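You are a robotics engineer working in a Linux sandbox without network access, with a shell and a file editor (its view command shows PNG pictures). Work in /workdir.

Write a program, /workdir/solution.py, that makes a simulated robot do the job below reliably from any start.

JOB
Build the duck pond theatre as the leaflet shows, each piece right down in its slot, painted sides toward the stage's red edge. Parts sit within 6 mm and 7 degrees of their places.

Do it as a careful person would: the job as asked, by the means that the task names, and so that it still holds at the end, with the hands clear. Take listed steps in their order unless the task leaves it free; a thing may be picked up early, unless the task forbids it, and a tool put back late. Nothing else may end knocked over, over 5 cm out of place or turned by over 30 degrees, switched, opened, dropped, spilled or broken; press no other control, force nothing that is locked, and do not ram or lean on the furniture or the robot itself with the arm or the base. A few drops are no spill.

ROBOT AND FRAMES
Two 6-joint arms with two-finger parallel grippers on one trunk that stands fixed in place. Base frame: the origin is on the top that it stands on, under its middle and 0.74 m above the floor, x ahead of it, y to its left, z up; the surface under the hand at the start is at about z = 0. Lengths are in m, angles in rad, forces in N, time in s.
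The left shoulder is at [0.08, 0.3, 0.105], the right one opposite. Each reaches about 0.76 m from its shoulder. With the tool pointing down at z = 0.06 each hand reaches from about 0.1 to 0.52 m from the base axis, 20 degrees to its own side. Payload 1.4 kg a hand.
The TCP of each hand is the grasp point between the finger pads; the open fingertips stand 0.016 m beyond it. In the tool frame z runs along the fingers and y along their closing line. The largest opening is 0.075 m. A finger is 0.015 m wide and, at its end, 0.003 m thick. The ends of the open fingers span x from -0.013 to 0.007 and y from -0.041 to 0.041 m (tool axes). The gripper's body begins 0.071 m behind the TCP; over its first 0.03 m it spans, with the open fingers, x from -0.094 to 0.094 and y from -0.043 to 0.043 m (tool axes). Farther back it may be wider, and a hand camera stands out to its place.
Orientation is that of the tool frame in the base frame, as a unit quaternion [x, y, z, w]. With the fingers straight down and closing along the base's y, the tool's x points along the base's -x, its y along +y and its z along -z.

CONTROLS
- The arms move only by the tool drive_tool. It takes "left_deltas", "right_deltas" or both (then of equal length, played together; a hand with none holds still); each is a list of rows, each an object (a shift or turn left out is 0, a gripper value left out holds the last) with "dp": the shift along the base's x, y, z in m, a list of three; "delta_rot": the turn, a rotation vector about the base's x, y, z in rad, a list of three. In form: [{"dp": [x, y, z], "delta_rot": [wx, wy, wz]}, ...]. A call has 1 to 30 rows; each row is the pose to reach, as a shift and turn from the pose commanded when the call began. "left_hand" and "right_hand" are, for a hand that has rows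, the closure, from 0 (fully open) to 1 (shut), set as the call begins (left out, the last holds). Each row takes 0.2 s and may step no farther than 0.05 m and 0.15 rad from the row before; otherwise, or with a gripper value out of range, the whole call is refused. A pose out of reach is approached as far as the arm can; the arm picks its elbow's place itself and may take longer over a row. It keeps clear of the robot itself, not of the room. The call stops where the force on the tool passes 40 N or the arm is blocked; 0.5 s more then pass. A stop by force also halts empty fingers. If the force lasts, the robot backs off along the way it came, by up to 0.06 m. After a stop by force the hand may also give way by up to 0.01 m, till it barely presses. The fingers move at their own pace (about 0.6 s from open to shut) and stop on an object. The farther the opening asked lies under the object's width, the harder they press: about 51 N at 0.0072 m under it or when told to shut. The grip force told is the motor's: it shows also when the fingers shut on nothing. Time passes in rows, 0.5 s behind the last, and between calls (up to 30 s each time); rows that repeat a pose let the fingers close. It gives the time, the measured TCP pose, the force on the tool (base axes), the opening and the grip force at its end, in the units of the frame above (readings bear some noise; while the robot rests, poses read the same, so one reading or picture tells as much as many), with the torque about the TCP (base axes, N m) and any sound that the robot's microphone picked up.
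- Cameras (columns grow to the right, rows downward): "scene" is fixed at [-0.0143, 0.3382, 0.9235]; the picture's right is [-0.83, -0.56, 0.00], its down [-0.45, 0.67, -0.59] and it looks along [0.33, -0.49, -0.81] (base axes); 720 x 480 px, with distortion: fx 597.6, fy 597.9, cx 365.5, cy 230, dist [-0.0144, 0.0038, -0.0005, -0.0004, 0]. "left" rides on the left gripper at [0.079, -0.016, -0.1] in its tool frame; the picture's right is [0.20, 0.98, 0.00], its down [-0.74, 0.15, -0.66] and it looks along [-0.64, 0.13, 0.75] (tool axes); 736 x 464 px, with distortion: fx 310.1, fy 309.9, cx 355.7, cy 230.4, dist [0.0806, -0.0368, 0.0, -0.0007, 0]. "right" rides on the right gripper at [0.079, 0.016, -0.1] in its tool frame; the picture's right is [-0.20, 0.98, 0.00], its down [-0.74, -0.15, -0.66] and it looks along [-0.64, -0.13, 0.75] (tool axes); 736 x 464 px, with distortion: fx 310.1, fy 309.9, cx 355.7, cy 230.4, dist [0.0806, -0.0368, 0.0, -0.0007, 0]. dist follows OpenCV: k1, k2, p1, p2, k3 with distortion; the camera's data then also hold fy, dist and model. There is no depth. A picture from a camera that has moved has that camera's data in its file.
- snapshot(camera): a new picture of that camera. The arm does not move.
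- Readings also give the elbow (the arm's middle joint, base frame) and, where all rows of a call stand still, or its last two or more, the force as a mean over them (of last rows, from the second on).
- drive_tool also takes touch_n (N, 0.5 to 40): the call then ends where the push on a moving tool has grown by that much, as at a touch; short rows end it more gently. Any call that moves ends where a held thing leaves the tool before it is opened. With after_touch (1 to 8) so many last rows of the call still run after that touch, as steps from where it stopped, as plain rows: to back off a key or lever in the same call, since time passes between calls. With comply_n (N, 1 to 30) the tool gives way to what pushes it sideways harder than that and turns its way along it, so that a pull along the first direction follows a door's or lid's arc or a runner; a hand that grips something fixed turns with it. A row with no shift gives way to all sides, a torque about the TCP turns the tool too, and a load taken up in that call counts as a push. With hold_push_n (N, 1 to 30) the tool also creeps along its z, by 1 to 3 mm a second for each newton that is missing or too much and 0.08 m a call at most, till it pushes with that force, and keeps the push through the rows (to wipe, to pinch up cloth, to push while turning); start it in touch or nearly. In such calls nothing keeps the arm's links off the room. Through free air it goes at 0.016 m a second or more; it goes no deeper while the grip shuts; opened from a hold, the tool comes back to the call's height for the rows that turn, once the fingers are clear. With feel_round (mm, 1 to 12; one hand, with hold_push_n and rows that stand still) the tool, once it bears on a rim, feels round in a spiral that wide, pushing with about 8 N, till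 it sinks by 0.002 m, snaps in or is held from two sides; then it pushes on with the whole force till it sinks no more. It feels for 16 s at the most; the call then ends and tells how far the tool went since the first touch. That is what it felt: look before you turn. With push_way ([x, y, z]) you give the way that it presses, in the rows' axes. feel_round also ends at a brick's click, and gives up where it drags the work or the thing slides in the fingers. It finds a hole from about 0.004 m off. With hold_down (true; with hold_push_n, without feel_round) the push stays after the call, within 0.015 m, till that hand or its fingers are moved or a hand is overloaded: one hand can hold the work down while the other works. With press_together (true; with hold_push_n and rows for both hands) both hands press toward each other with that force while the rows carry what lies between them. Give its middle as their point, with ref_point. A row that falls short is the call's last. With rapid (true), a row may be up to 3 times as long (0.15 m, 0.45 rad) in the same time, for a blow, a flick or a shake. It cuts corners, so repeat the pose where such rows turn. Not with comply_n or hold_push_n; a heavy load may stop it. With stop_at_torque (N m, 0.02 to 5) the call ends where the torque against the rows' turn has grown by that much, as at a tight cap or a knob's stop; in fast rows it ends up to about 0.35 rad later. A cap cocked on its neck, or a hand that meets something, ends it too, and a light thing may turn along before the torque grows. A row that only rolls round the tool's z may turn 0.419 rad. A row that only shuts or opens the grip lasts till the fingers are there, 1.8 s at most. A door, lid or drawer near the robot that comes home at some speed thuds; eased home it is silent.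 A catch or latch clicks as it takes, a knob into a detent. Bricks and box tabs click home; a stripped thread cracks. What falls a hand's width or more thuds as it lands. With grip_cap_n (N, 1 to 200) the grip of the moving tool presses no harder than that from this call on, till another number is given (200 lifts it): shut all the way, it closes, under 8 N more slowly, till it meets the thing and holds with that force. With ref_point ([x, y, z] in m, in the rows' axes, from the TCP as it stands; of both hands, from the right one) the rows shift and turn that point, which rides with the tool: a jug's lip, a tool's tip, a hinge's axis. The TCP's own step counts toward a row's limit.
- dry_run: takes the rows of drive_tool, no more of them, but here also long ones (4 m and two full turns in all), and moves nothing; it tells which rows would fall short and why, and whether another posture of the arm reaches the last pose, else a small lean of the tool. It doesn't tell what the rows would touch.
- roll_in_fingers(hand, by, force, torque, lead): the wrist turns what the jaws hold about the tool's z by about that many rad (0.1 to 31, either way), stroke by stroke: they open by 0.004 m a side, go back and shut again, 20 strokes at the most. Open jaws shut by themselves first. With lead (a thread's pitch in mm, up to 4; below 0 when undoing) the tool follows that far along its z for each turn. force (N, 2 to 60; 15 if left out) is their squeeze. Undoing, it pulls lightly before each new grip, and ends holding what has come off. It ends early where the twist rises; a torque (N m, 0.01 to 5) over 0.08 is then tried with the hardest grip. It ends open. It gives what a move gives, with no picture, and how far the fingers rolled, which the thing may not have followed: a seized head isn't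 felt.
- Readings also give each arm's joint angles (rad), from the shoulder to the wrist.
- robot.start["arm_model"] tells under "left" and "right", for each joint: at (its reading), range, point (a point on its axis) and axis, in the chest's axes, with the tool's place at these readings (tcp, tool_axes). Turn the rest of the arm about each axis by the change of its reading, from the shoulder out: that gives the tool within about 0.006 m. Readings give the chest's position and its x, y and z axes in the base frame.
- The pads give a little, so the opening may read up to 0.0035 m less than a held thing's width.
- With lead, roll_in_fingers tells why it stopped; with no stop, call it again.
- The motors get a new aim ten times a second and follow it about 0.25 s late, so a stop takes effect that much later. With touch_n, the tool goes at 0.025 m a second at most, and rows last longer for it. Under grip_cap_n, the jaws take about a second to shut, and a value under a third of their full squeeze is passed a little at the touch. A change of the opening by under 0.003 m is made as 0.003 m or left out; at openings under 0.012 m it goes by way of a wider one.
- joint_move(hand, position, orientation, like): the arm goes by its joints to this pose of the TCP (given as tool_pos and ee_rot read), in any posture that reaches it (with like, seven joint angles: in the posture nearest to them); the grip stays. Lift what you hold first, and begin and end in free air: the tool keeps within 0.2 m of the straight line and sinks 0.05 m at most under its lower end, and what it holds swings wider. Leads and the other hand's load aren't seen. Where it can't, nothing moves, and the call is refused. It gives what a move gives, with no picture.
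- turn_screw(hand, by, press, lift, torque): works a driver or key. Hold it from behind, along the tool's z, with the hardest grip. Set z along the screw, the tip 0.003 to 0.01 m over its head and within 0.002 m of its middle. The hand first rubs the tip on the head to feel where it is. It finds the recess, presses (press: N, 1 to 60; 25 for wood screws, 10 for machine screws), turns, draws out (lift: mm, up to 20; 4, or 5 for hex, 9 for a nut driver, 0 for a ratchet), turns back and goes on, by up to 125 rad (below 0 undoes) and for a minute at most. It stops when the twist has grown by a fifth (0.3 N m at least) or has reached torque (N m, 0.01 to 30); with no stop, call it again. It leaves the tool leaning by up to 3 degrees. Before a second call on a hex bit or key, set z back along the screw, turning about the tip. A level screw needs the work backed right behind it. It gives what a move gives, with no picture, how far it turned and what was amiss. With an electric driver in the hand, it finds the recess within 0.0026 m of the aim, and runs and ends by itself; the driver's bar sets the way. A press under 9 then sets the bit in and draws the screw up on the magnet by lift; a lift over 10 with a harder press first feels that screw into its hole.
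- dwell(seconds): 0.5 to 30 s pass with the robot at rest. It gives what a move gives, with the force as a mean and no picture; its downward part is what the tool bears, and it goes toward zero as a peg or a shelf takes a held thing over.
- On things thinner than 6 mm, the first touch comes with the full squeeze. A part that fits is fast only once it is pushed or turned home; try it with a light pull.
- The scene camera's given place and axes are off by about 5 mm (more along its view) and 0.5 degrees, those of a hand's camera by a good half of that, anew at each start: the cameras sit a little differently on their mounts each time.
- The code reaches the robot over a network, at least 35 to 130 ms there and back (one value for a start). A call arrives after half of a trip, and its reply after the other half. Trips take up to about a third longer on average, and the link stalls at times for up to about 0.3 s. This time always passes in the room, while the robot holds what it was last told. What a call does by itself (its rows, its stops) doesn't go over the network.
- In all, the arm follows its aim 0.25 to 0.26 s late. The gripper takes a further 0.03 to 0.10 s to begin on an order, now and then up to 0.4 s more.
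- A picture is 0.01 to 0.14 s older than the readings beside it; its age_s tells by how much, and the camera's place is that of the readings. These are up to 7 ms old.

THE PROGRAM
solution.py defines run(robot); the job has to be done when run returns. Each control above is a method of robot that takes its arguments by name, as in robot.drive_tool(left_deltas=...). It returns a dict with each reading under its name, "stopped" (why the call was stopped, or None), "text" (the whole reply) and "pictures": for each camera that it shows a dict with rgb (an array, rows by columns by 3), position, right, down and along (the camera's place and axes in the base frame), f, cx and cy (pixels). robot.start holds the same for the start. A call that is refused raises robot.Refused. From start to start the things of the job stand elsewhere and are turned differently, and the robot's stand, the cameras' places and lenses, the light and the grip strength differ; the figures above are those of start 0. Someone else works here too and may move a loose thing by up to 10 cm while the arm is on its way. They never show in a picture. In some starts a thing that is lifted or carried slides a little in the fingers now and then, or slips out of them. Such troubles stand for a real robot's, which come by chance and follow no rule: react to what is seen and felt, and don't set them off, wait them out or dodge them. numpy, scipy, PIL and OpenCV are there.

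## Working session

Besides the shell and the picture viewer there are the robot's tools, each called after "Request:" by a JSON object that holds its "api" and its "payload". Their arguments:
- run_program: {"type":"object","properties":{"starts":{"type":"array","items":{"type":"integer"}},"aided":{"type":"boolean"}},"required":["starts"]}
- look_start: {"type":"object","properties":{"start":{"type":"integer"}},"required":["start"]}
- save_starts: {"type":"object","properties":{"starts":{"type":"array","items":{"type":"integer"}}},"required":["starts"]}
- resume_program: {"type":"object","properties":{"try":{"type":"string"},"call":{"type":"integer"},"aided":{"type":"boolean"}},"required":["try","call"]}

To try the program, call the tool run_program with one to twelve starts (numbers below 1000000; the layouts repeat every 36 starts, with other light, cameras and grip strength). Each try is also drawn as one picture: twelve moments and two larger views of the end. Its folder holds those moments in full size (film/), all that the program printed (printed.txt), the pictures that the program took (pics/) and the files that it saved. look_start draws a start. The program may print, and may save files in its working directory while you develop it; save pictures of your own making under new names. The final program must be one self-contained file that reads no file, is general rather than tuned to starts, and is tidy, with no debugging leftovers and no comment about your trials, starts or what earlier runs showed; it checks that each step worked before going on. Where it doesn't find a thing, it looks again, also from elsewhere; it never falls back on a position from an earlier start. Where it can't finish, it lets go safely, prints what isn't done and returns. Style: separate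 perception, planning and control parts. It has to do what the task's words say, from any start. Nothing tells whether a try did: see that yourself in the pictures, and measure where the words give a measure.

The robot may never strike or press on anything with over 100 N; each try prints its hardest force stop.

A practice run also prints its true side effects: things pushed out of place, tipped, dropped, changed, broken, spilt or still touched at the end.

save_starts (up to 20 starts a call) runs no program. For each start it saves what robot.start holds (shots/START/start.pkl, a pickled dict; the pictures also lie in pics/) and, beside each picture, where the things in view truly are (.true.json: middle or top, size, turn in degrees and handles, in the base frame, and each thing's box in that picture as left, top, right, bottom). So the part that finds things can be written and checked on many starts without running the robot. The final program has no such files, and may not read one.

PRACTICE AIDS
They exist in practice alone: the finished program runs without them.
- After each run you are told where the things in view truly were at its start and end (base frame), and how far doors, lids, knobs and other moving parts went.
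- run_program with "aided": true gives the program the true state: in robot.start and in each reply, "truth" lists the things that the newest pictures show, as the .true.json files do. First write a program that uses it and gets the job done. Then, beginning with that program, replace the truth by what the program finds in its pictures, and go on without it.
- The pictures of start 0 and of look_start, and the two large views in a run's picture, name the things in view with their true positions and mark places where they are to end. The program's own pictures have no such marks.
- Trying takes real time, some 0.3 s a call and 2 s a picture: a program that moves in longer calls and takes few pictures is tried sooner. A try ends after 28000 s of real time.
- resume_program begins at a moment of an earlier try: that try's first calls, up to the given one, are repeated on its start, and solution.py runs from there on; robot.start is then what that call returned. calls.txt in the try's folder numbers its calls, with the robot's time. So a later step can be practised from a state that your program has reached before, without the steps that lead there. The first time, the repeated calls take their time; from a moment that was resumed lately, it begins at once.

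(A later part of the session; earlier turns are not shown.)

```bash
cd /workdir; cat src/p4_edges.py src/p4b_finder.py
```

```text
# ======================================================================================
# Perception: fitting the model's edges to pictures
# ======================================================================================


def tones(colours):
    """Colours in a space where shade counts for little and hue for much."""
    logs = np.log(colours + np.float32(25))
    return logs - np.float32(0.25) * (logs[..., :1] + logs[..., 1:2] + logs[..., 2:])


class View:
    """A picture, its lens, the pose of its camera in the board's frame, and how far off the robot covers each pixel."""

    def __init__(self, picture):
        self.image = np.asarray(picture["rgb"], np.float32)
        self.size = np.array(self.image.shape[1::-1])
        self.focal = np.array([picture["f"], picture.get("fy", picture["f"])])
        self.centre = np.array([picture["cx"], picture["cy"]])
        self.lens = np.array(picture.get("dist", np.zeros(5)), float)
        axes = Rotation.from_matrix(np.c_[picture["right"], picture["down"], picture["along"]]).as_matrix()
        self.told = pose(picture["position"], axes)
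        self.pose = self.told.copy()
        self.cover = np.full(self.image.shape[:2], np.inf, np.float32)
        self._slopes = {}

    def pixels(self, local):
        x, y = (local[..., :2] / np.maximum(local[..., 2:], 1e-3)).T
        k1, k2, p1, p2, k3 = self.lens
        r = np.minimum(x * x + y * y, 2.4)
        gain = 1 + r * (k1 + r * (k2 + r * k3))
        bent = np.stack([x * gain + 2 * p1 * x * y + p2 * (r + 2 * x * x),
                         y * gain + 2 * p2 * x * y + p1 * (r + 2 * y * y)]).T
        return bent * self.focal + self.centre

    def project(self, points):
        return self.pixels(carry(inverse(self.pose), points))

    def pixel_rates(self, points):
        """How the points' pixels change as they move, n x 2 x 3."""
        here = self.project(points)
        return np.stack([(self.project(points + step) - here) / 1e-5 for step in np.eye(3) * 1e-5], axis=2)

    def rays(self, pixels):
        matrix = np.array([[self.focal[0], 0, self.centre[0]], [0, self.focal[1], self.centre[1]], [0, 0, 1]])
        flat = cv2.undistortPoints(np.asarray(pixels, float).reshape(-1, 1, 2), matrix, self.lens)[:, 0]
        return unit(np.c_[flat, np.ones(len(flat))]) @ self.pose[:3, :3].T

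    def shows(self, points, border=4):
        local = carry(inverse(self.pose), points)
        pixels = self.pixels(local)
        shown = (local[:, 2] > 0.02) & (pixels > border).all(1) & (pixels < self.size - 1 - border).all(1)
        cells = pixels[shown].astype(int)
        shown[shown] = local[shown, 2] < self.cover[cells[:, 1], cells[:, 0]]
        return shown

    def cover_with(self, centres, radii):
        local = carry(inverse(self.pose), centres)
        for index in np.argsort(-local[:, 2]):
            spot, radius = local[index], radii[index]
            way = unit(spot)
            sideways = unit(np.cross(way, (0.1, 1, 0)))
            rim = spot + 1.1 * radius * ellipse(0, 0, 1) @ np.array([sideways, np.cross(way, sideways)])
            if rim[:, 2].max() > 0.01 and way[2] > 0.15:
                rim[:, 2] = np.maximum(rim[:, 2], 0.01)
                outline = cv2.convexHull(self.pixels(rim).astype(np.int32))
                cv2.fillConvexPoly(self.cover, outline, float(spot[2] - radius))

    def colours(self, pixels):
        grid = np.asarray(pixels, np.float32).reshape(len(pixels), -1, 2)
        found = cv2.remap(self.image, grid[..., 0], grid[..., 1], cv2.INTER_LINEAR, borderMode=cv2.BORDER_REPLICATE)
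        return found.reshape(*np.shape(pixels)[:-1], 3)

    def slopes(self, blur):
        """Gradients of the tones along columns and rows, scaled so that a step's peak is its height."""
        if blur not in self._slopes:
            soft = cv2.GaussianBlur(tones(self.image), (0, 0), blur)
            self._slopes[blur] = np.concatenate(np.gradient(soft, axis=(1, 0)), axis=2) * 2.5 * blur
        return self._slopes[blur]


def floor(origin, rays):
    """Where rays meet the table's plane; far off for those that do not sink."""
    return origin + rays * origin[2] / np.maximum(-rays[:, 2:], 1e-4)


def trace(origin, rays, bodies, shrink=0.0):
    """The distance to the first body along each ray, and the colour expected there."""
    reach = np.full(len(rays), np.inf)
    colours = np.where((np.abs(floor(origin, rays)[:, :2]) < TABLE_REACH * MM).all(1)[:, None], TABLE, WALL).astype(float)
    for body in bodies:
        start, ways = carry(inverse(body.pose), origin), rays @ body.pose[:3, :3]
        middle, radius = (body.shape.low + body.shape.high) / 2, np.linalg.norm(body.shape.high - body.shape.low) / 2
        offset = middle - start
        near = np.flatnonzero(offset @ offset - np.maximum(ways @ offset, 0) ** 2 < (radius + MM) ** 2)
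        for solid in body.shape.solids if len(near) else ():
            hit, distance, colour = solid.cast(start, ways[near], shrink, body.pose[2, :3])
            nearer = distance < reach[near[hit]]
            hit = near[hit[nearer]]
            reach[hit], colours[hit] = distance[nearer], colour[nearer]
    return reach, colours


class Edges:
    """The edge points of a body that a view should show, with the step in tone expected across each."""
    LEAST_STEP = 0.12

    def __init__(self, view, body, scene, pitch=4.0):
        self.view, self.body = view, body
        shape, eye = body.shape, view.pose[:3, 3]
        points = carry(body.pose, shape.points)
        first, second = np.einsum("nfc,nc->fn", shape.facets, unit(shape.points - carry(inverse(body.pose), eye)))
        grazed = (first != 0) & (second == 0) & (first > -0.16)
        chosen = np.flatnonzero(view.shows(points) & (first * second <= 0) & ~grazed)
        along = view.project(points[chosen] + shape.directions[chosen] @ body.pose[:3, :3].T * shape.SPACING)
        along -= view.project(points[chosen])
        dense = shape.rank[chosen] < np.linalg.norm(along, axis=1) / pitch
        for finger in scene:
            if finger.shape in FINGER_SHAPES.values() and finger is not body:
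                dense &= finger.shape.distance(carry(inverse(finger.pose), points[chosen])) > 1.5 * MM
        chosen, along = chosen[dense], unit(along[dense])
        lengths = np.linalg.norm(points[chosen] - eye, axis=1)
        clear = trace(eye, unit(points[chosen] - eye), scene, 0.3 * MM)[0] > lengths - 0.5 * MM
        chosen, along, lengths = chosen[clear], along[clear], lengths[clear]
        normals, steps = np.c_[-along[:, 1], along[:, 0]], np.zeros((len(chosen), 3))
        if len(chosen):
            pixels = view.project(points[chosen])
            sides = tones(trace(eye, view.rays(np.r_[pixels + 1.3 * normals, pixels - 1.3 * normals]), scene)[1])
            steps = sides[:len(chosen)] - sides[len(chosen):]
        strong = np.linalg.norm(steps, axis=1) > self.LEAST_STEP
        self.index, self.normals = chosen[strong], normals[strong]
        self.heights, self.tints = np.linalg.norm(steps[strong], axis=1), unit(steps[strong])
        self.tolerances = np.hypot(0.9, 0.25 * MM * view.focal[0] / lengths[strong])
        self.found = self.strengths = self.misses = self.clarity = None

    def __len__(self):
        return len(self.index)

    def points(self):
        return carry(self.body.pose, self.body.shape.points[self.index])

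    def search(self, span, most=4):
        """Finds the likeliest real edges along each point's normal, within span pixels."""
        offsets = np.arange(-span - 1, span + 1.01, 0.5)
        pixels = self.view.project(self.points())
        line = pixels[:, None] + offsets[:, None] * self.normals[:, None]
        along = np.c_[self.normals[:, 1], -self.normals[:, 0]][:, None]
        profile = sum(self.view.colours(line + side * along) for side in (-1, 0, 1)) / 3
        close = profile[:, np.abs(offsets) <= 1.5]
        self.clarity = np.clip([(close.max((1, 2)) - 40) / 50, (250 - close.min((1, 2))) / 25, (self.heights - 0.1) / 0.15], 0, 1).prod(0)
        plain, steps = (p[:, 3:] + p[:, 2:-1] - p[:, 1:-2] - p[:, :-3] for p in (profile, tones(profile)))
        sizes = np.linalg.norm(steps, axis=2)
        matching = np.einsum("nkc,nc->nk", steps, self.tints) / (sizes + 1e-6)
        plain = np.linalg.norm(plain - 0.5 * plain.mean(2, keepdims=True), axis=2)
        response = np.where(matching > 0.3, np.sqrt(np.abs(matching)) * plain, 0)
        before, here, after = response[:, :-2], response[:, 1:-1], response[:, 2:]
        peak = (here >= before) & (here > after) & (before > 0) & (after > 0)
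        strength = np.clip((sizes[:, 1:-1] - 0.02) / (0.3 * self.heights[:, None] + 0.03), 0, 1)
        strength *= peak * np.clip(1.4 * matching[:, 1:-1], 0, 1)
        places = offsets[2:-3] + 0.25 + 0.25 * (before - after) / np.minimum(before - 2 * here + after, -1e-6)
        best = np.argsort(-strength + 0.01 * np.abs(offsets[2:-3]), axis=1)[:, :most]
        self.strengths = np.take_along_axis(strength, best, 1)
        places = np.where(self.strengths > 0, np.take_along_axis(places, best, 1), 0)
        self.found = places + (pixels * self.normals).sum(1)[:, None]

    def weigh(self, width):
        """Each point's distance to its best edge at this width of doubt, and its weight."""
        gaps = self.found - (self.view.project(self.points()) * self.normals).sum(1)[:, None]
        weights = self.strengths / (1 + (gaps / width) ** 2) ** 2
        best = weights.argmax(1)[:, None]
        gaps, strengths = np.take_along_axis(gaps, best, 1)[:, 0], np.take_along_axis(self.strengths, best, 1)[:, 0]
        self.misses = np.where(strengths > 0.2, np.abs(gaps) / self.tolerances, np.inf)
        return gaps, weights.max(1)


class Fit:
    """Moves the loose cameras and bodies, within their joint covariance, till the model's edges meet the pictures'."""
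    NOISE = 0.9

    def __init__(self, views, targets, scene, loose, covariance):
        self.views, self.targets, self.scene, self.loose = views, targets, scene, loose
        self.start = [thing.pose.copy() for thing in loose]
        values, vectors = np.linalg.eigh(covariance)
        kept = values > 1e-14
        self.root = vectors[:, kept] * np.sqrt(values[kept])
        self.state = np.zeros(kept.sum())
        self.information = np.eye(kept.sum())
        self.sets = []

    def _place(self, state):
        self.state = state
        for thing, start, step in zip(self.loose, self.start, (self.root @ state).reshape(-1, 6)):
            thing.pose = nudged(start, step)

    def _sample(self, pitch):
        sets = (Edges(view, body, self.scene, pitch) for view in self.views for body in self.targets)
        self.sets = [edges for edges in sets if len(edges)]

    def _rates(self, edges):
        points = edges.points()
        rates = edges.view.pixel_rates(points)
        full = np.zeros((len(points), 2, len(self.root)))
        for place, thing in enumerate(self.loose):
            sign = 1 if thing is edges.body else -1 if thing is edges.view else 0
            if sign:
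                arms = (points - thing.pose[:3, 3])[:, None]
                full[:, :, 6 * place:6 * place + 6] = sign * np.concatenate([rates, np.cross(arms, rates)], axis=2)
        return full @ self.root

    def hunt(self, rng, draws=500):
        """A random search that narrows down on the best overlap of the edges, from blurred to sharp."""
        width = np.eye(len(self.state)) * 1.3
        for _ in range(9):
            self._sample(9.0)
            if not self.sets:
                return
            rates = [self._rates(edges) for edges in self.sets]
            across = np.vstack([np.einsum("nc,ncp->np", e.normals, r) for e, r in zip(self.sets, rates)])
            doubt = np.percentile(np.linalg.norm(across @ width, axis=1), 75)
            if doubt < 1.6:
                return
            blur = min((1.5, 2.5, 4.0, 7.0), key=lambda b: abs(b - 0.35 * doubt))
            for _ in range(2):
                centre = np.zeros(len(self.state)) if _ == 0 else centre
                steps = centre + rng.standard_normal((draws, len(self.state))) @ width.T
                steps[0] = centre
                scores = self._overlap(rates, steps, blur, rng) - 0.002 * np.square(self.state + steps).sum(1)
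                best = steps[np.argsort(-scores)[:draws // 25]]
                weights = np.linspace(1, 0.1, len(best)) ** 3
                centre = weights @ best / weights.sum()
                width = np.linalg.cholesky(0.7 * np.cov(best.T).reshape(width.shape) + 0.3 * width @ width.T * 0.6)
            self._place(self.state + centre)

    def _overlap(self, rates, steps, blur, rng):
        total, count = np.zeros(len(steps)), 0
        share = min(1.0, 350 / sum(len(edges) for edges in self.sets))
        for edges, rate in zip(self.sets, rates):
            some = rng.random(len(edges)) < share
            view = edges.view
            pixels = view.project(edges.points()[some]) + np.einsum("ncp,sp->snc", rate[some], steps)
            cells = np.clip(np.rint(pixels).astype(int), 0, view.size - 1)
            pattern = (edges.normals[some, :, None] * edges.tints[some, None]).reshape(-1, 6)
            slopes = view.slopes(blur)[cells[..., 1], cells[..., 0]]
            match = np.einsum("snk,nk->sn", slopes, pattern)
            match = np.maximum(match, 0) ** 2 / (np.linalg.norm(slopes, axis=2) + 1e-6)
            total += np.tanh(match / (0.4 * edges.heights[some] + 0.04)).sum(1)
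            count += some.sum()
        return total / max(count, 1)

    def refine(self, stages=((7, (4.0, 2.5, 1.6)), (3, (1.2, 0.8, 0.8)))):
        for span, widths in stages:
            self._sample(4.0)
            for edges in self.sets:
                edges.search(span)
            across = [np.einsum("nc,ncp->np", edges.normals, self._rates(edges)) for edges in self.sets]
            for width in np.repeat(widths, 2):
                self.information, pull = np.eye(len(self.state)), -self.state
                for edges, rates in zip(self.sets, across):
                    gaps, weights = edges.weigh(width)
                    weighted = rates.T * weights / max(self.NOISE, width) ** 2
                    self.information = self.information + weighted @ rates
                    pull = pull + weighted @ gaps
                self._place(self.state + np.linalg.solve(self.information, pull))
        for edges in self.sets:
            edges.weigh(1.0)
        return self

    def covariance(self):
        return self.root @ np.linalg.solve(self.information, self.root.T)

    def support(self, body=None):
        """How many edge points should show clearly, and the share that lie on a real edge."""
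        sets = [edges for edges in self.sets if body in (None, edges.body)]
        count = sum(edges.clarity.sum() for edges in sets)
        return count, float(sum(edges.clarity[edges.misses < 1].sum() for edges in sets) / max(count, 1))
# ======================================================================================
# Perception: finding a thing anywhere in a picture
# ======================================================================================


def hues(colours):
    """Colours as shares of their sum, with a little of their brightness."""
    values = np.minimum(colours, 255) + 6.0
    total = values.sum(-1, keepdims=True)
    return np.concatenate([values / total - 1 / 3, 0.05 * np.log(total)], -1)


def misfit(seen, expected):
    """How far hues are from those expected, from 0 to 1; strong ones vary more."""
    return np.minimum(np.linalg.norm(seen - expected, axis=-1) / (0.07 + 0.36 * np.linalg.norm(expected[..., :3], axis=-1)), 1)


def surface(shape, count=160):
    """Patches of a shape as it looks from six sides: their middles, their normals scaled by their areas, and their colours."""
    size, patches = shape.high - shape.low, []
    pitch = np.sqrt(2 * size @ np.roll(size, 1) / count)
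    for side in np.r_[np.eye(3), -np.eye(3)]:
        counts = np.where(side, 1, np.ceil(size / pitch)).astype(int)
        eye = (shape.low + shape.high) / 2 + 50 * side
        rays = unit(shape.low + size * (np.array(list(np.ndindex(*counts))) + 0.5) / counts - eye)
        reach, colours = trace(eye, rays, [Body(shape, np.eye(4))])
        area = np.prod(np.where(side, 1, size / counts))
        patches += [(eye + far * ray, area * side, colour) for far, ray, colour in zip(reach, rays, colours) if np.isfinite(far)]
    return map(np.array, zip(*patches))


class Ground:
    """How high the table and what lies on it are, between the robot's feet and the leaflet."""
    CORNER, CELL, SIZE = np.array([-0.18, -0.6]), 0.003, np.array([160, 400])

    def __init__(self, bodies):
        eye = 50 * UP
        spots = self.CORNER + self.CELL * np.indices(self.SIZE).reshape(2, -1).T
        rays = unit(np.pad(spots, ((0, 0), (0, 1))) - eye)
        self.heights = np.maximum(eye[2] + rays[:, 2] * trace(eye, rays, bodies)[0], 0).reshape(self.SIZE)

    def holds(self, points, beyond=0.0):
        """Whether they are over it, or no farther than this beyond its far side."""
        return ((points[..., :2] > self.CORNER) & (points[..., :2] < self.CORNER + self.CELL * self.SIZE + (beyond, 0))).all(-1)

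    def rest(self, shape, frames):
        """The poses raised or lowered till the shape touches."""
        points = carry(frames, shape.some(50))
        cells = np.clip(np.rint((points[..., :2] - self.CORNER) / self.CELL).astype(int), 0, self.SIZE - 1)
        return shifted(frames, (self.heights[cells[..., 0], cells[..., 1]] - points[..., 2]).max(1)[:, None] * UP)


class Finder:
    """Proposes poses at which a shape accounts for colours in a picture that the rest of the scene does not."""
    STRIDE = 2

    def __init__(self, view, shape, scene, ground, rng):
        self.view, self.shape, self.ground, self.rng, self.eye = view, shape, ground, rng, view.pose[:3, 3]
        self.size = view.size // self.STRIDE
        seen = cv2.resize(view.image, tuple(self.size), interpolation=cv2.INTER_AREA).reshape(-1, 3)
        self.rays = view.rays((np.indices(self.size[::-1]).reshape(2, -1).T[:, ::-1] + 0.5) * self.STRIDE - 0.5)
        self.reach, expected = trace(self.eye, self.rays, scene)
        shown = np.isinf(view.cover[::self.STRIDE, ::self.STRIDE].ravel()) & ground.holds(floor(self.eye, self.rays), 0.15)
        known = shown & np.isfinite(self.reach) & (seen.max(1) < 250)
        ratios = np.r_[seen[known] / expected[known], [(1, 1, 1)]]
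        tint = np.median(ratios / ratios.mean(1, keepdims=True), 0) * np.median(ratios)
        self.points, self.areas, colours = surface(shape)
        palette, self.kinds = np.unique(colours.round(-1), axis=0, return_inverse=True)
        self.gains = shown * (self._unexplained(seen, expected, tint, shown) - misfit(hues(seen), hues(palette * tint)[:, None]))

    def _unexplained(self, seen, expected, tint, shown):
        """How far each pixel is from any blend of the colours that the scene should have there or next to it.
        Large areas are taken to have the colour that most of them shows."""
        palette, kinds = np.unique(expected.round(-1), axis=0, return_inverse=True)
        areas = [seen[shown & (kinds == kind)] for kind in range(len(palette))]
        usual = hues(np.array([np.median(area, 0) if len(area) > 1500 else colour * tint for area, colour in zip(areas, palette)]))
        low, high = (spread_out(usual[kinds].reshape(*self.size[::-1], 4), np.ones((3, 3))).reshape(-1, 4) for spread_out in (cv2.erode, cv2.dilate))
        return misfit(hues(seen), np.clip(hues(seen), low, high))

    def score(self, frames):
        """For a stack of poses, about what share of the shape accounts for something."""
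        offsets = carry(frames, self.points) - self.eye
        lengths = np.linalg.norm(offsets, axis=2)
        facing = np.maximum(-(carry(pose(rotation=frames[:, :3, :3]), self.areas) * offsets).sum(2) / lengths, 0)
        cells = (self.view.pixels(offsets @ self.view.pose[:3, :3]) + 0.5) // self.STRIDE
        inside = ((cells >= 0) & (cells < self.size)).all(2)
        index = np.where(inside, cells @ (1, self.size[0]), 0).astype(int)
        gains = facing * inside * (lengths < self.reach[index] + 0.004) * self.gains[self.kinds, index]
        return gains.sum(1) / (facing.sum(1) + 0.05 * np.abs(self.areas).sum()) * self.ground.holds(frames[:, :3, 3])

    def _likelihood(self, frames, rests):
        """The score, less for poses that are tilted from all attitudes of rest."""
        tilts = np.linalg.norm(frames[:, None, 2, :3] - rests[:, 2], axis=2).min(1)
        return self.score(frames) * (0.75 + 0.25 / (1 + tilts / 0.1))

    def _seeds(self, rests, tilt, count):
        """Poses that put a patch of the shape on a pixel of its colour."""
        odds = np.maximum(self.gains, 0) ** 2 * np.bincount(self.kinds)[:, None] + 1e-12
        kinds, pixels = np.unravel_index(self.rng.choice(odds.size, count, p=odds.ravel() / odds.sum()), odds.shape)
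        patches = np.argmax((self.kinds == kinds[:, None]) * self.rng.random((count, len(self.kinds))), 1)
        tilts = Rotation.from_rotvec(tilt * self.rng.standard_t(2, (count, 3))).as_matrix()
        frames = pose(rotation=about(2, self.rng.uniform(-np.pi, np.pi, count)) @ tilts @ self.rng.choice(rests, count))
        for _ in range(2):
            spots = carry(frames, self.points[patches, None])[:, 0]
            hits = self.eye + (floor(self.eye, self.rays[pixels]) - self.eye) * (1 - spots[:, 2:] / self.eye[2])
            frames = self.ground.rest(self.shape, shifted(frames, hits - spots))
        return frames

    def _polish(self, frame, rests, tilt):
        middle, size = pose((self.shape.low + self.shape.high) / 2), np.linalg.norm(self.shape.high - self.shape.low)
        frames = frame[None]
        for scatter in np.geomspace(0.1 * size, 0.001, 9):
            frames = np.repeat(frames @ middle, 240 // len(frames), 0)
            steps = self.rng.normal(size=(len(frames), 6)) * (self.rng.random((len(frames), 6)) < 0.6)
            steps *= np.r_[[scatter] * 3, tilt, tilt, 2 * scatter / size]
            frames = pose(frames[:, :3, 3] + steps[:, :3], Rotation.from_rotvec(steps[:, 3:]).as_matrix() @ frames[:, :3, :3])
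            frames = self.ground.rest(self.shape, frames @ inverse(middle))
            frames = frames[np.argsort(-self._likelihood(frames, rests))[:6]]
        return frames[0]

    def proposals(self, rests, tilt, count):
        """So many different poses, the best first. The shape rests in one of these attitudes, about so much tilted."""
        frames = np.concatenate([self._seeds(rests, tilt, 2000) for _ in range(10)])
        scores, found = np.concatenate([self._likelihood(part, rests) for part in np.split(frames, 10)]), []
        corners = np.array(list(itertools.product(*zip(self.shape.low, self.shape.high))))
        for _ in range(2 * count):
            seed = frames[scores.argmax()]
            found.append(self._polish(seed, rests, tilt))
            for frame in (seed, found[-1]):
                apart = np.linalg.norm(carry(frames, corners) - carry(frame, corners), axis=2).mean(1)
                scores[apart < 0.2 * np.linalg.norm(corners[0] - corners[-1])] = -np.inf
        return [found[k] for k in np.argsort(-self._likelihood(np.array(found), rests))[:count]]
```

```bash
cd /workdir; cat src/p5_belief.py; cat src/p8_control.py
```

```text
# ======================================================================================
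# Perception: what is known of the arms' errors and of where things are
# ======================================================================================


def read_joints(reply, hand):
    """The joint angles are told coarsely, so they are refined by the tool's pose. The third of seven is not a joint."""
    chain, q = CHAINS[hand], np.delete(reply[hand + "_joint angles"], 2)
    tool = pose(reply[hand + "_tool_pos"], Rotation.from_quat(reply[hand + "_ee_rot"]).as_matrix())
    rates, noise = chain.rates(q), spread([0.17] * 3, [1] * 3)
    return q + rates.T @ np.linalg.solve(rates @ rates.T + noise, difference(tool, chain.tool(q)))


class Belief:
    """A Kalman filter over named blocks of six numbers: joint errors, or small steps from an anchoring pose."""
    DRIFT = np.array([0.0012, 0.0009, 0.0012, 0.002, 0.002, 0.003])

    def __init__(self):
        self.blocks, self.anchors, self.carriers = {}, {}, {}
        self.state, self.covariance = np.zeros(0), np.zeros((0, 0))
        self.readings, self.ways, self.gaps = {}, {hand: np.zeros(6) for hand in HANDS}, {}
        for hand, chain in CHAINS.items():
            self.reset((hand, "foot"), spread([0.004] * 3, [0.015] * 3), pose(chain.foot))
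            self.reset((hand, "mount"), spread([0.0025] * 3, [0.0045] * 3), chain.mount)
            self.reset((hand, "zero"), spread(0.008, 0.01, 0.01, 0.03, 0.04, 0.04))
            self.reset((hand, "flex"), spread(0, 0.0004, 0.0005, 0.003, 0.005, 0), values=(0, 0.0008, 0.0012, 0.007, 0.013, 0))
            self.reset((hand, "play"), spread(0.001, 0, 0, 0.0015, 0.0015, 0.001), values=(0.002, 0, 0, 0.001, 0.001, 0))
            self.reset((hand, "drift"), spread(self.DRIFT))

    def reset(self, name, covariance, anchor=None, carrier=None, values=0):
        if name not in self.blocks:
            self.blocks[name] = slice(len(self.state), len(self.state) + 6)
            self.state, self.covariance = np.pad(self.state, (0, 6)), np.pad(self.covariance, (0, 6))
        block = self.blocks[name]
        self.covariance[block] = self.covariance[:, block] = 0
        self.state[block], self.covariance[block, block] = values, covariance
        self.anchors[name], self.carriers[name] = anchor, carrier

    def loosen(self, name, covariance):
        self.covariance[self.blocks[name], self.blocks[name]] += covariance

    def renew(self, name, covariance):
        """Keeps a thing's pose, but with this doubt in place of what was learnt."""
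        self.reset(name, covariance, self[name], self.carriers[name])

    def doubt(self, name):
        return self.covariance[self.blocks[name], self.blocks[name]]

    def __getitem__(self, name):
        values = self.state[self.blocks[name]]
        return values if self.anchors[name] is None else nudged(self.anchors[name], values)

    def note(self, reply):
        for hand in HANDS:
            self.read(hand, read_joints(reply, hand), reply[hand + "_finger_gap"])

    def read(self, hand, joints, gap):
        """Takes in new readings; the part of the joints' errors that follows no rule fades as the arm moves."""
        moved = joints - self.readings.get(hand, joints)
        self.readings[hand], self.gaps[hand] = joints, gap
        self.ways[hand] = np.clip(self.ways[hand] + moved / 0.002, -1, 1)
        kept = np.exp(-np.linalg.norm(moved) / 0.6)
        block = self.blocks[hand, "drift"]
        self.state[block] *= kept
        self.covariance[block] *= kept
        self.covariance[:, block] *= kept
        self.loosen((hand, "drift"), spread(self.DRIFT) * (1 - kept ** 2))

    def shake(self, hand, ways, shaken):
        """Joints that have swung to and fro are anywhere in their play."""
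        self.ways[hand] = ways
        self.loosen((hand, "drift"), spread(0.0008 * shaken))

    def joint_errors(self, hand, joints, ways):
        """True joint angles less those read, for joints that last moved the given ways."""
        load = CHAINS[hand].load(joints)
        slack = np.where(np.isin(np.arange(6), (0, 5)), -ways, np.tanh(load / 0.05))
        return self[hand, "zero"] + self[hand, "drift"] + self[hand, "flex"] * load + self[hand, "play"] * slack

    def joints(self, hand):
        return self.readings[hand] + self.joint_errors(hand, self.readings[hand], self.ways[hand])

    def stand(self, hand):
        """The frame that an arm's chain is given in, in the board's frame."""
        return inverse(self["board"]) @ self[hand, "foot"] @ pose(-CHAINS[hand].foot)

    def tool(self, hand):
        return self.stand(hand) @ CHAINS[hand].tool(self.joints(hand))

    def frame(self, carrier):
        """The frame that a piece's pose is kept in: that of a hand, of another thing or, with no carrier, of the board."""
        return self.tool(carrier) if carrier in HANDS else self.where(carrier) if carrier else np.eye(4)

    def lineage(self, name):
        """The name, that of its carrier, that of the carrier's carrier, and so on."""
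        return [name] + self.lineage(self.carriers.get(name)) if name else []

    def where(self, name):
        """The pose of a camera, the stage or a piece in the board's frame."""
        if name in HANDS:
            return self.tool(name) @ self[name, "mount"]
        if name == "scene":
            return inverse(self["board"]) @ self[name]
        return self.frame(self.carriers[name]) @ self[name]

    def _rates(self, function, *names):
        """How a pose that depends on the board and on these hands and things changes with the state."""
        blocks = [block for key, block in self.blocks.items() if key == "board" or key in names or key[0] in names]
        here, rates = function(), np.zeros((6, len(self.state)))
        for index in np.r_[tuple(blocks)]:
            if self.covariance[index, index] > 0:
                self.state[index] += 1e-6
                rates[:, index] = difference(function(), here) / 1e-6
                self.state[index] -= 1e-6
        return rates

    def rates(self, names):
        return np.vstack([self._rates(lambda: self.where(name), *self.lineage(name)) for name in names])

    def absorb(self, rates, prior, steps, posterior):
        """Takes in a fit that began with the prior covariance and ended at these steps with the posterior one."""
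        gain = self.covariance @ rates.T @ np.linalg.pinv(prior, rcond=1e-13, hermitian=True)
        self.state += gain @ steps
        self.covariance -= gain @ (prior - posterior) @ gain.T
        self.covariance = (self.covariance + self.covariance.T) / 2

    def hand_over(self, name, carrier):
        """From now on the piece moves with this carrier."""
        def relative():
            return inverse(self.frame(carrier)) @ self.where(name)

        block, change = self.blocks[name], np.eye(len(self.state))
        change[block] = self._rates(relative, *self.lineage(name), *self.lineage(carrier))
        self.anchors[name], self.carriers[name], self.state[block] = relative(), carrier, 0
        self.covariance = change @ self.covariance @ change.T

    def lay_flat(self, name):
        """A piece that hangs free in a hand lies flat between the pads, whatever was thought before."""
        grip, block = self[name], self.blocks[name]
        normal = grip[:3, np.abs(grip[1, :3]).argmax()]
        axes = turn(np.cross(normal, (0, np.sign(normal[1]), 0))) @ grip[:3, :3]
        spot = carry(inverse(grip), PINCH) * (np.abs(axes[1]) < 0.5)
        self.anchors[name], self.state[block] = pose(PINCH - axes @ spot, axes), 0
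        across = np.r_[block][[1, 3, 5]]
        self.covariance[across] = self.covariance[:, across] = 0
        self.let_slip(name, spread(0.0002, 0.0002, 0.0002, 0.006, 0.004, 0.006))

    def slip(self, name, covariance):
        """The covariance of a held piece's step, given that about the pinch in the tool's axes."""
        return swung(covariance, self[name][:3, 3] - PINCH)

    def let_slip(self, name, covariance):
        self.loosen(name, self.slip(name, covariance))
# ======================================================================================
# Control
# ======================================================================================


class Trouble(Exception):
    """A step did not work."""


def damped_step(rates, wanted, chosen):
    """The step of the chosen joints that comes nearest to the wanted change."""
    rates = rates * chosen
    return np.linalg.solve(rates.T @ rates + 1e-4 * np.eye(6), rates.T @ wanted)


class Arm:
    """Drives one arm. A moving joint trails its command by a lead that grows with its load. A resting joint sticks
    till the command is half as far ahead again, so small steps are made by swings that fade out round the aim."""
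    LEAD = np.array([0.0045, 0.003, 0.013, 0.008, 0.008, 0.0085])
    LEAD_PER_LOAD = np.array([0, 0.0018, 0, 0.008, 0.018, 0])
    BIAS = np.array([0, -0.002, -0.002, -0.0023, -0.0007, 0])
    SWINGS = np.repeat([1.9, -1.7, 1.5, -1.3, 1.1, -0.9], 2)
    SHOULDER = np.eye(6)[1]

    def __init__(self, robot, hand, belief):
        self.robot, self.hand, self.belief, self.chain = robot, hand, belief, CHAINS[hand]
        belief.note(robot.start)
        self.command, self.adrift, self.way_back = self.reading, True, []
        self.extra = {way: np.zeros(6) for way in (1, 0, -1)}

    @property
    def reading(self):
        return self.belief.readings[self.hand]

    @property
    def gap(self):
        return self.belief.gaps[self.hand]

    @property
    def tool(self):
        return self.belief.tool(self.hand)

    def _friction(self, q):
        return self.LEAD + self.LEAD_PER_LOAD * np.abs(self.chain.load(q))

    def _lead(self, q, ways):
        return self.BIAS + ways * self._friction(q) + np.abs(ways) * np.where(ways > 0, self.extra[1], self.extra[-1])

    def _learn(self, ways):
        """Corrects the leads of the joints that have just moved freely these ways."""
        surprise = self.command - self.reading - self._lead(self.reading, ways)
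        for way in (1, -1):
            self.extra[way] += 0.4 * np.where(ways == way, np.clip(surprise, -0.006, 0.006), 0)

    def anchor(self):
        """Makes the present pose the commanded one, which the robot does not tell. Near the other arm it may refuse."""
        q = np.clip(self.reading, self.chain.LOW + 0.01, self.chain.HIGH - 0.01)
        tool = self.chain.tool(q)
        with contextlib.suppress(self.robot.Refused):
            self.belief.note(self.robot.joint_move(hand=self.hand, position=tool[:3, 3].tolist(), like=np.insert(q, 2, 0).tolist(),
                                                   orientation=Rotation.from_matrix(tool[:3, :3]).as_quat().tolist()))
            self.command, self.adrift = q, False

    def send(self, commands, gap=None):
        """Plays commanded joint angles, one set a row; a step that is too long for a row takes several."""
        options = {} if gap is None else {self.hand + "_hand": float(np.clip(1 - gap / WIDEST_GAP, 0, 1))}
        rows = [self.command]
        for q in np.clip(commands, self.chain.LOW + 0.004, self.chain.HIGH - 0.004):
            step = difference(self.chain.tool(q), self.chain.tool(rows[-1]))
            count = int(max(np.linalg.norm(step[:3]) / 0.044, np.linalg.norm(step[3:]) / 0.135)) + 1
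            rows += list(np.linspace(rows[-1], q, count + 1)[1:])
        for first in range(1, len(rows), 30):
            part, origin = rows[first:first + 30], self.chain.tool(self.command)
            steps = [difference(tool, origin) for tool in self.chain.tool(part)]
            deltas = [{"dp": step[:3].tolist(), "delta_rot": step[3:].tolist()} for step in steps]
            reply = self.robot.drive_tool(**{self.hand + "_deltas": deltas}, **options)
            self.belief.note(reply)
            if reply["stopped"] or "out of reach" in reply["text"]:
                self.command, self.adrift = self.reading, True
                self.way_back = rows[np.linalg.norm(np.array(rows) - self.reading, axis=1).argmin()::-1]
                raise Trouble("the %s arm stopped: %s" % (self.hand, reply["stopped"] or "out of reach"))
            self.command = part[-1]

    def back_off(self):
        """After a stop, goes back a little along the way it came."""
        rows, self.way_back = self.way_back, []
        here = self.chain.tool(self.reading)[:3, 3]
        rows = list(itertools.takewhile(lambda q: np.linalg.norm(self.chain.tool(q)[:3, 3] - here) < 0.05, rows))
        if rows:
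            self.send(rows)

    def grip(self, gap, rows=3):
        self.send([self.command] * rows, gap)

    def travel(self, space, path):
        """Follows a path of true joint angles, slowly where there is little room."""
        self.extra = {way: 0.6 * extra for way, extra in self.extra.items()}
        rows = []
        for a, b in zip(path, path[1:]):
            q = np.linspace(a, b, 60)
            tools = self.chain.tool(q)
            shift = np.linalg.norm(np.diff(tools[:, :3, 3], axis=0), axis=1)
            swing = np.linalg.norm(np.diff(tools[:, :3, :3], axis=0), axis=(1, 2)) / np.sqrt(2)
            pace = np.clip(0.9 * minimum_filter1d(space.clearance(q), 9)[1:], 0.007, 0.032)
            times = np.r_[0, np.cumsum(np.maximum(shift, 0.26 * swing) / pace)]
            marks = np.interp(np.linspace(0, times[-1], int(times[-1]) + 2)[1:], times, np.linspace(0, 1, 60))
            q, ways = a + (b - a) * np.r_[marks, 1, 1][:, None], np.sign(b - a)
            rows += list(q - self.belief.joint_errors(self.hand, q, ways) + self._lead(q, ways))
        self.send(rows + rows[-1:])
        self.belief.ways[self.hand] = ways

    def glide(self, tool, pace=0.006):
        """Moves the tool in a straight line to a pose in the board's frame. Tells the ways of the joints that slid."""
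        start, before = self.tool, self.reading
        step = difference(tool, start)
        count = int(max(np.linalg.norm(step[:3]), 0.2 * np.linalg.norm(step[3:])) / pace) + 1
        line = np.array([nudged(start, step * part) for part in np.linspace(0, 1, count + 1)])
        path = self.chain.solve(inverse(self.belief.stand(self.hand)) @ line)
        if np.isnan(path).any():
            raise Trouble("the %s arm does not reach" % self.hand)
        ways, rows = self.belief.ways[self.hand].copy(), []
        moving = np.abs(path - path[0]).max(0) > 0.15 * self._friction(before)
        for last, q in zip(path, path[1:]):
            ways = np.where(moving & (np.abs(q - last) > 1e-4), np.sign(q - last), ways)
            aim = q - self.belief.joint_errors(self.hand, q - (path[0] - before), ways)
            rows.append(np.where(moving, aim + self._lead(aim, np.sign(ways)), before + self.BIAS))
        self.send([rows[0] - 0.8 * moving * (path[1] - path[0])] + rows + rows[-1:] * 2)
        return np.where(moving & (ways * (self.reading - before) > 0.004), np.sign(ways), 0)

    def rates(self, point):
        """How a frame that rides with the tool shifts and turns with each joint, in the board's frame."""
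        q, stand = self.belief.joints(self.hand), self.belief.stand(self.hand)
        moved = stand @ self.chain.tool(q + 1e-5 * np.eye(6)) @ point
        return np.array([difference(frame, self.tool @ point) for frame in moved]).T / 1e-5

    def trim(self, aim, weights, point=np.eye(4)):
        """One correction of a frame that rides with the tool: a glide if it is far from the aim, else a small step
        by as few joints as serve."""
        miss = difference(self.tool @ point, aim)
        if np.linalg.norm(weights @ miss) > 0.006:
            self._learn(self.glide(aim @ inverse(point)))
            SAY("settle", difference(self.tool @ point, aim), "glide")
            return
        rates, friction, wanted = self.rates(point), self._friction(self.reading), -weights @ miss
        weighted = weights @ rates
        scatter = np.square(0.16 * friction * np.linalg.norm(weighted, axis=0)) + (0.005 * friction) ** 2
        steps = [damped_step(weighted, wanted, np.array(chosen)) for chosen in itertools.product((0, 1), repeat=6)][1:]
        step = min(steps, key=lambda s: np.square(weighted @ s - wanted).sum() + scatter[s != 0].sum() + 3e-4 * s @ s)
        swing = (step != 0) * friction * np.where(np.abs(rates[2]) > 0.1, np.sign(rates[2]), np.sign(step))
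        ways = np.where(step == 0, self.belief.ways[self.hand], 0)
        middle = self.belief.joints(self.hand) + step - self.belief.joint_errors(self.hand, self.reading, ways)
        self.send(middle + self.BIAS + (step != 0) * self.extra[0] + np.r_[self.SWINGS, 0][:, None] * swing)
        self.extra[0] += 0.4 * (step != 0) * np.clip(middle - self.reading, -0.005, 0.005)
        self.belief.shake(self.hand, ways, step != 0)
        SAY("settle", difference(self.tool @ point, aim), "%.2f>%.2f" % (np.linalg.norm(wanted) / MM, np.linalg.norm(weights @ difference(self.tool @ point, aim)) / MM), step / MM)

    def settle(self, aim, weights, tolerance, tries):
        for _ in range(tries):
            if np.linalg.norm(weights @ difference(self.tool, aim)) > tolerance:
                self.trim(aim, weights)

    def plunge(self, angle):
        """Lowers the tool by the shoulder alone, so that it keeps to one arc however the joint slips."""
        rest, lead = self.reading + self.BIAS, self._friction(self.reading)
        self.send(rest + self.SHOULDER * (lead + angle * np.array([0, 0.4, 0.7, 1, 1])[:, None]))
```

```bash
cd /workdir; cat src/p6_eyes.py
```

```text
# ======================================================================================
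# Perception: the world as seen
# ======================================================================================


class Thing(Body):
    """A loose body, known to the belief by its name. Left to itself it rests with one of these leans."""

    def __init__(self, name, shape, leans, part=None):
        super().__init__(shape, np.eye(4))
        self.name, self.part, self.rests, self.lost = name, part, about(1, leans), False

    @property
    def middle(self):
        return carry(self.pose, (self.shape.low + self.shape.high) / 2)

    def outline(self, count):
        """So many points on its edges, in the board's frame."""
        return carry(self.pose, self.shape.some(count))


class World:
    """The board, the stage, the pieces and the room, in the board's frame."""
    IN_SLOT = spread(0.0002, 0.0005, 0.0002, 0.003, 0.012, 0.008)
    TIPPED = spread(0.0002, 0.0005, 0.0004, 0.003, 0.04, 0.008)
    BRUSHED = spread(0.0006, 0.0006, 0, 0, 0, 0.004)

    def __init__(self):
        self.belief, kit = Belief(), kit_list()
        self.board, self.trunk = Body(board_shape(), np.eye(4)), Body(trunk_shape(), np.eye(4))
        self.rooms = {lost: Body(room_shape(lost), np.eye(4)) for lost in (False, True)}
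        self.stage, self.leaflet = Thing("stage", stage_shape(kit), [0]), Thing("leaflet", leaflet_shape(), [LEAFLET_LEAN])
        self.pieces = {part.name: Thing(part.name, part.shape, [np.pi / 2, -np.pi / 2] + [0] * part.stands, part) for part in kit}
        self.things = [self.stage, self.leaflet, *self.pieces.values()]
        self.belief.reset("stage", 4 * self.BRUSHED, np.eye(4))
        self.belief.reset("leaflet", self.BRUSHED, pose((0.25, 0, 0), self.leaflet.rests[0]))
        self.leaflet.lost = True
        for part in kit:
            self.belief.reset(part.name, self.IN_SLOT + (4 * self.BRUSHED if part.rests_on else 0), part.rack)

    def update(self):
        self.trunk.pose = inverse(self.belief["board"])
        for thing in self.things:
            thing.pose = self.belief.where(thing.name)

    def bodies(self):
        self.update()
        return [self.board] + [thing for thing in self.things if not thing.lost]

    def obstacles(self):
        return [self.rooms[self.leaflet.lost], self.trunk] + self.bodies()

    def is_loose(self, thing):
        """Whether it is neither held nor in a slot."""
        racked = thing.part and not thing.part.stands and (np.abs(difference(thing.pose, thing.part.rack)) < [0.008] * 3 + [0.15] * 3).all()
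        return not racked and self.belief.carriers[thing.name] is None

    def vagueness(self, thing, shift):
        """The covariance of a loose thing whose points are about so far off."""
        size, tilts = np.linalg.norm(thing.shape.high - thing.shape.low), thing.part is not None
        turns = spread(0, 0, 0, *(2 * shift / np.linalg.norm((thing.shape.high - thing.shape.low) * (1 - np.eye(3)), axis=1)))
        axes = block_diag(np.eye(3), thing.pose[:3, :3])
        covariance = spread(shift, shift, 0.4 * shift * tilts, 0, 0, 2 * shift / size) + tilts * axes @ turns @ axes.T
        return swung(covariance, thing.pose[:3, 3] - thing.middle)

    def is_built_in(self, body):
        return body in self.pieces.values() and not body.lost and "stage" in self.belief.lineage(body.name)

    def leaning(self, piece, lean):
        """The piece's seat when it, or what bears it, leans forward by this angle in the stage."""
        foot = pose((piece.part.seat[0, 3], 0, STAGE_TOP * MM))
        return self.belief.where("stage") @ foot @ pose(rotation=about(1, -lean)) @ inverse(foot) @ piece.part.seat

    def giving_way(self, body, piece, play):
        """The body as it stands once a hand at the piece's seat has brushed it aside in its slot."""
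        side = np.sign(piece.part.seat[0, 3] - body.part.seat[0, 3]) if self.is_built_in(body) else 0
        return Body(body.shape, self.leaning(body, side * play)) if side else body

    def holder(self, piece):
        return self.belief.carriers[piece.name] if self.belief.carriers[piece.name] in HANDS else None

    def held_by(self, hand):
        return next((piece for piece in self.pieces.values() if self.holder(piece) == hand), None)

    def bearers(self, piece):
        return [self.pieces[name] for name in piece.part.rests_on]

    def riders(self, piece):
        return [rider for rider in self.pieces.values() if self.belief.carriers[rider.name] == piece.name and not rider.lost]

    def goal(self, piece):
        """Where the piece belongs, given how the stage and the pieces that are to bear it stand now."""
        seat = piece.part.seat
        goal, bearers = self.belief.where("stage") @ seat, self.bearers(piece)
        places = [self.belief.where(bearer.name) @ inverse(bearer.part.seat) for bearer in bearers]
        if len(bearers) == 1:
            return pose((*(places[0] @ seat)[:2, 3], goal[2, 3]), goal[:3, :3])
        if len(bearers) == 2:
            ends = [carry(place, (*bearer.part.seat[:2, 3], seat[2, 3])) for place, bearer in zip(places, bearers)]
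            across = ends[0] - ends[1]
            return pose((*np.mean(ends, 0)[:2], goal[2, 3]), about(2, np.arctan2(-across[0], across[1])))
        return goal

    def usual_places(self, thing):
        """Where a lost thing is likely to be, each with what would carry it there."""
        if thing.part:
            return [(thing.part.rack, None), (self.goal(thing), thing.part.rests_on[0] if thing.part.hangs else "stage")]
        if thing is self.leaflet:
            return [(pose((0.24, y, 0), thing.rests[0]), None) for y in np.arange(-0.12, 0.121, 0.02)]
        return [(thing.pose, None)]

    def offsets(self, piece):
        """How far the two ends of the piece's tabs are from where they belong."""
        ends = np.array([(0, 1, 0), (0, -1, 0)]) * piece.part.span
        return carry(self.belief.where(piece.name), ends) - carry(self.goal(piece), ends)

    def standoff(self, piece):
        """How far a piece that is to hang on its bearer is behind that, at the tip of its hook."""
        return carry(inverse(self.belief.where(piece.part.rests_on[0])) @ self.belief.where(piece.name), (0, 0, -HOOK_LENGTH * MM))[0]

    def landmarks(self, piece):
        """What a camera should see while the piece goes in: the piece here and in its seat, and the two ends of that."""
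        span, drop = piece.part.span, 0.03 * bool(piece.part.rests_on)
        ends = itertools.product([-0.012], np.add.outer((-span, span), (-0.005, 0.005)).ravel(), np.array([2, 4, 6, 8]) * MM - drop)
        return np.vstack([piece.outline(15), carry(self.goal(piece), np.vstack([piece.shape.some(20), *ends]))])

    def height(self, piece):
        return self.offsets(piece)[:, 2].max()

    def is_seated(self, piece, height=0.002):
        slant = np.linalg.norm(difference(self.belief.where(piece.name), self.goal(piece))[3:])
        return (np.abs(self.offsets(piece)) < (0.003, 0.003, height)).all() and slant < 0.11

    def overhang(self, piece):
        """How far leaning has taken the middle of a seated piece from its place."""
        middle = (piece.shape.low + piece.shape.high) / 2
        return abs(carry(inverse(self.leaning(piece, 0)) @ self.belief.where(piece.name), middle)[0] - middle[0])

    def jolt(self, thing):
        """The covariance of the jump that a thing makes when it slides in the fingers or is knocked."""
        if self.holder(thing):
            return self.belief.slip(thing.name, spread(0.005, 0, 0.005, 0, 0.07, 0))
        if self.is_loose(thing):
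            return self.vagueness(thing, 0.005)
        return spread(0.0005, 0.001, 0.004, 0.04, 0.03, 0.01)

    def arm_balls(self, hand, q=None, gap=None):
        """The balls that fill an arm, as it stands or at other joint angles."""
        belief = self.belief
        return carry(belief.stand(hand), CHAINS[hand].balls(belief.joints(hand) if q is None else q, gap or belief.gaps[hand]))

    def read_balls(self, hand, q, gap=None):
        """The same balls in the base frame, where the robot takes them to be from its readings."""
        return CHAINS[hand].balls(q - self.belief.joint_errors(hand, q, np.zeros(6)), gap or self.belief.gaps[hand])


class Eyes:
    """Takes pictures and corrects the belief by them."""
    CAMERA_NOISE = spread([0.0001] * 3, [0.0007] * 3)
    PIECE_NOISE = spread([0.00008] * 3, [0.0008] * 3)
    GOOD, LEAD = 0.55, 4

    def __init__(self, robot, world):
        self.robot, self.world, self.belief = robot, world, world.belief
        self.rng, self.last_view = np.random.default_rng(0), None

    def view(self, camera):
        view = View(self.robot.snapshot(camera=camera)["pictures"][camera])
        view.camera, self.last_view = camera, view
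        return view

    def place(self, view):
        """Gives the view its camera's pose and marks what the arms hide; returns all that may show in it."""
        scene = self.world.bodies()
        view.pose = self.belief.where(view.camera)
        view.cover[:] = np.inf
        for hand, chain in CHAINS.items():
            solid = np.ones(len(chain.radii), bool)
            if view.camera != "scene":
                solid[:len(chain.hand)] = chain.hand[:, 2] < (-0.05 if hand == view.camera else -0.04)
                scene += finger_bodies(self.belief.tool(hand), self.belief.gaps[hand])
            balls = self.world.arm_balls(hand)
            solid &= np.linalg.norm(balls - view.pose[:3, 3], axis=1) > chain.radii + 0.03
            view.cover_with(balls[solid], chain.radii[solid] + (0.005 if hand == view.camera else 0.008))
        return scene

    def fit(self, view, targets, jolted=None, size=1):
        """Fits the targets to a view, perhaps allowing that one of them has jumped."""
        scene, things = self.place(view), [target for target in targets if target is not self.world.board]
        rates, covariance = self.belief.rates([view.camera] + [thing.name for thing in things]), self.belief.covariance.copy()
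        if jolted:
            block = self.belief.blocks[jolted.name]
            covariance[block, block] += size ** 2 * self.world.jolt(jolted)
        prior = rates @ covariance @ rates.T + block_diag(self.CAMERA_NOISE, *[self.PIECE_NOISE] * len(things))
        fit = Fit([view], targets, scene, [view, *things], prior)
        fit.hunt(self.rng)
        fit.refine()
        fit.evidence, fit.supports = (covariance, rates, prior), {target: fit.support(target) for target in targets}
        fit.leads = {target: count * (share - self.GOOD) for target, (count, share) in fit.supports.items()}
        fit.merit = sum((count * share + 6) / (count + 12) for count, share in fit.supports.values())
        if jolted:
            fit.merit -= 0.05 + 4 / (fit.supports[jolted][0] + 12) if self.world.holder(jolted) else 0.2
        fit.jolted = jolted
        REPORT(fit, 0)
        return fit

    def best_fit(self, view, targets):
        """The plain fit, or one in which a target that fits poorly has jumped, if that is better by enough."""
        best = self.fit(view, targets)
        for target in sorted(targets, key=best.leads.get):
            loose = None if target is self.world.board else target
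            for size in (1, 2.5):
                count, share = best.supports[target]
                if count > (60 if target is self.world.stage else 20) and share < (0.85 if loose and self.world.holder(loose) else 0.68):
                    best = max(best, self.fit(view, targets, loose, size), key=lambda fit: fit.merit)
        if best.jolted:
            SAY("jolted", best.jolted.name)
        return best

    def take_in(self, fit):
        self.belief.covariance = fit.evidence[0]
        self.belief.absorb(*fit.evidence[1:], fit.root @ fit.state, fit.covariance())
        self.world.update()

    def look(self, camera, *pieces):
        return self.examine(self.view(camera), *pieces)

    def examine(self, view, *things):
        """Corrects the belief by a picture, unless the camera itself seems out of place.
        Tells of each thing that shows clearly enough whether it was there."""
        board, stage = self.world.board, self.world.stage
        targets, sight = list(dict.fromkeys([board] + [stage] * (not stage.lost) + list(things))), {}
        while targets:
            best = self.best_fit(view, targets)
            seen = [target for target in targets if best.leads[target] > self.LEAD]
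            if (board in sight or stage in sight) and not (board in seen or (stage in seen and best.jolted is not stage)):
                break
            worst = min(targets, key=lambda target: (best.leads[target] > -self.LEAD, best.supports[target][1]))
            if best.leads[worst] > -self.LEAD:
                if seen:
                    self.take_in(best)
                sight.update(dict.fromkeys(seen, True))
                break
            sight[worst] = False
            targets.remove(worst)
        self.world.update()
        return sight

    def suppose(self, thing, frame, carrier, doubt):
        """Takes a thing to be at a pose in the board's frame; a loose one within about this distance."""
        self.belief.reset(thing.name, World.TIPPED, inverse(self.belief.frame(carrier)) @ frame, carrier)
        self.world.update()
        if self.world.is_loose(thing):
            self.belief.renew(thing.name, self.world.vagueness(thing, doubt))

    def find(self, view, thing):
        """Looks for a lost thing all over a picture, and in its seat and its rack. Tells whether it is found."""
        world, last, options = self.world, thing.pose, []
        thing.lost = True
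        self.examine(view)
        scene = [body for body in self.place(view) if not (thing is world.stage and world.is_built_in(body))]
        finder = Finder(view, thing.shape, scene, Ground([world.board, world.stage][:1 + bool(thing.part)]), self.rng)
        proposals = [] if thing is world.leaflet else finder.proposals(thing.rests, 0.06 * bool(thing.part), 4)
        thing.lost = False
        for frame, carrier in [(frame, None) for frame in proposals] + world.usual_places(thing):
            self.suppose(thing, frame, carrier, 0.01 * np.linalg.norm(frame[:3, 3] - view.pose[:3, 3]))
            count, share = self.fit(view, [world.board, thing]).supports[thing]
            colours = 1 if thing is world.leaflet else finder.score(thing.pose[None])[0]
            SAY("proposal", thing.name, count, share, colours, thing.middle * 1000, turn_vector(thing.pose) * 57.3)
            options.append((np.sqrt(count) * (share - self.GOOD) * np.clip(colours / 0.2, 0, 1), thing.pose, carrier))
        lead, frame, carrier = max(options, key=lambda option: option[0])
        self.suppose(thing, frame, carrier, 0.003)
        if lead < 0.9 or not self.examine(view, thing).get(thing):
            self.suppose(thing, last, None, 0.003)
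            thing.lost = True
        return not thing.lost

    def calibrate_mount(self, hand):
        """Finds where the camera sits on the hand from the outline of the fingers."""
        view, name = self.view(hand), (hand, "mount")
        fingers, chain = finger_bodies(np.eye(4), self.belief.gaps[hand]), CHAINS[hand]
        prior = self.belief.doubt(name) + 4 * self.CAMERA_NOISE
        best = None
        for _ in range(3):
            view.pose = self.belief[name]
            rear = chain.hand[:, 2] < -0.04
            view.cover_with(chain.hand_balls(self.belief.gaps[hand])[rear][:-7], chain.hand[rear, 3][:-7] + 0.01)
            fit = Fit([view], fingers, fingers, [view], prior)
            fit.hunt(self.rng)
            fit.refine()
            if best is None or fit.support()[1] > best.support()[1]:
                best = fit
            if best.support()[1] > 0.8:
                break
        REPORT(best, 0)
        if best.support()[1] > 0.55:
            self.belief.absorb(np.eye(len(self.belief.state))[self.belief.blocks[name]], prior, best.root @ best.state, best.covariance())
        return best.support()[1] > 0.55

    def find_board(self):
        """Finds the board anywhere on the table, first by its colours and then by its edges."""
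        view = self.view("scene")
        if "scene" not in self.belief.blocks:
            self.belief.reset("scene", spread([0.006] * 3, [0.009] * 3), view.told)
        self.belief.reset("board", np.zeros((6, 6)), np.eye(4))
        self.place(view)
        above = np.array([0, 0, 50.0])
        rays = unit(np.array(list(itertools.product(np.arange(-0.135, 0.23, 0.012), np.arange(-0.405, 0.41, 0.015), [0]))) - above)
        reach, colours = trace(above, rays, [self.world.board, self.world.stage])
        spots = above + rays * np.minimum(reach, above[2])[:, None]
        soft = cv2.GaussianBlur(view.image, (0, 0), 2.5)
        centre, span = np.array([0.32, -0.1, 0.0]), np.array([0.16, 0.28, 0.3])
        for count in ((13, 23, 7), (7, 7, 7), (7, 7, 7)):
            guesses = centre + span * np.array(list(itertools.product(*(np.linspace(-1, 1, n) for n in count))))
            frames = pose(guesses * (1, 1, 0), about(2, guesses[:, 2]))
            centre, span = guesses[np.argmax([likeness(view, soft, carry(frame, spots), colours) for frame in frames])], 2.4 * span / count
        self.belief.reset("board", spread(0.008, 0.008, 0.002, 0, 0, 0.025), pose(centre * (1, 1, 0), about(2, centre[2])))
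        return self.look("scene").get(self.world.board, False)


def likeness(view, image, points, colours):
    """How well the colours of a picture at these points go with those expected."""
    shown = view.shows(points)
    if shown.sum() < 0.2 * len(points):
        return -1.0
    cells = view.project(points[shown]).astype(int)
    seen, expected = image[cells[:, 1], cells[:, 0]], colours[shown]
    seen, expected = seen - seen.mean(0), expected - expected.mean(0)
    return (seen * expected).sum() / np.sqrt((seen ** 2).sum() * (expected ** 2).sum() + 1)
```

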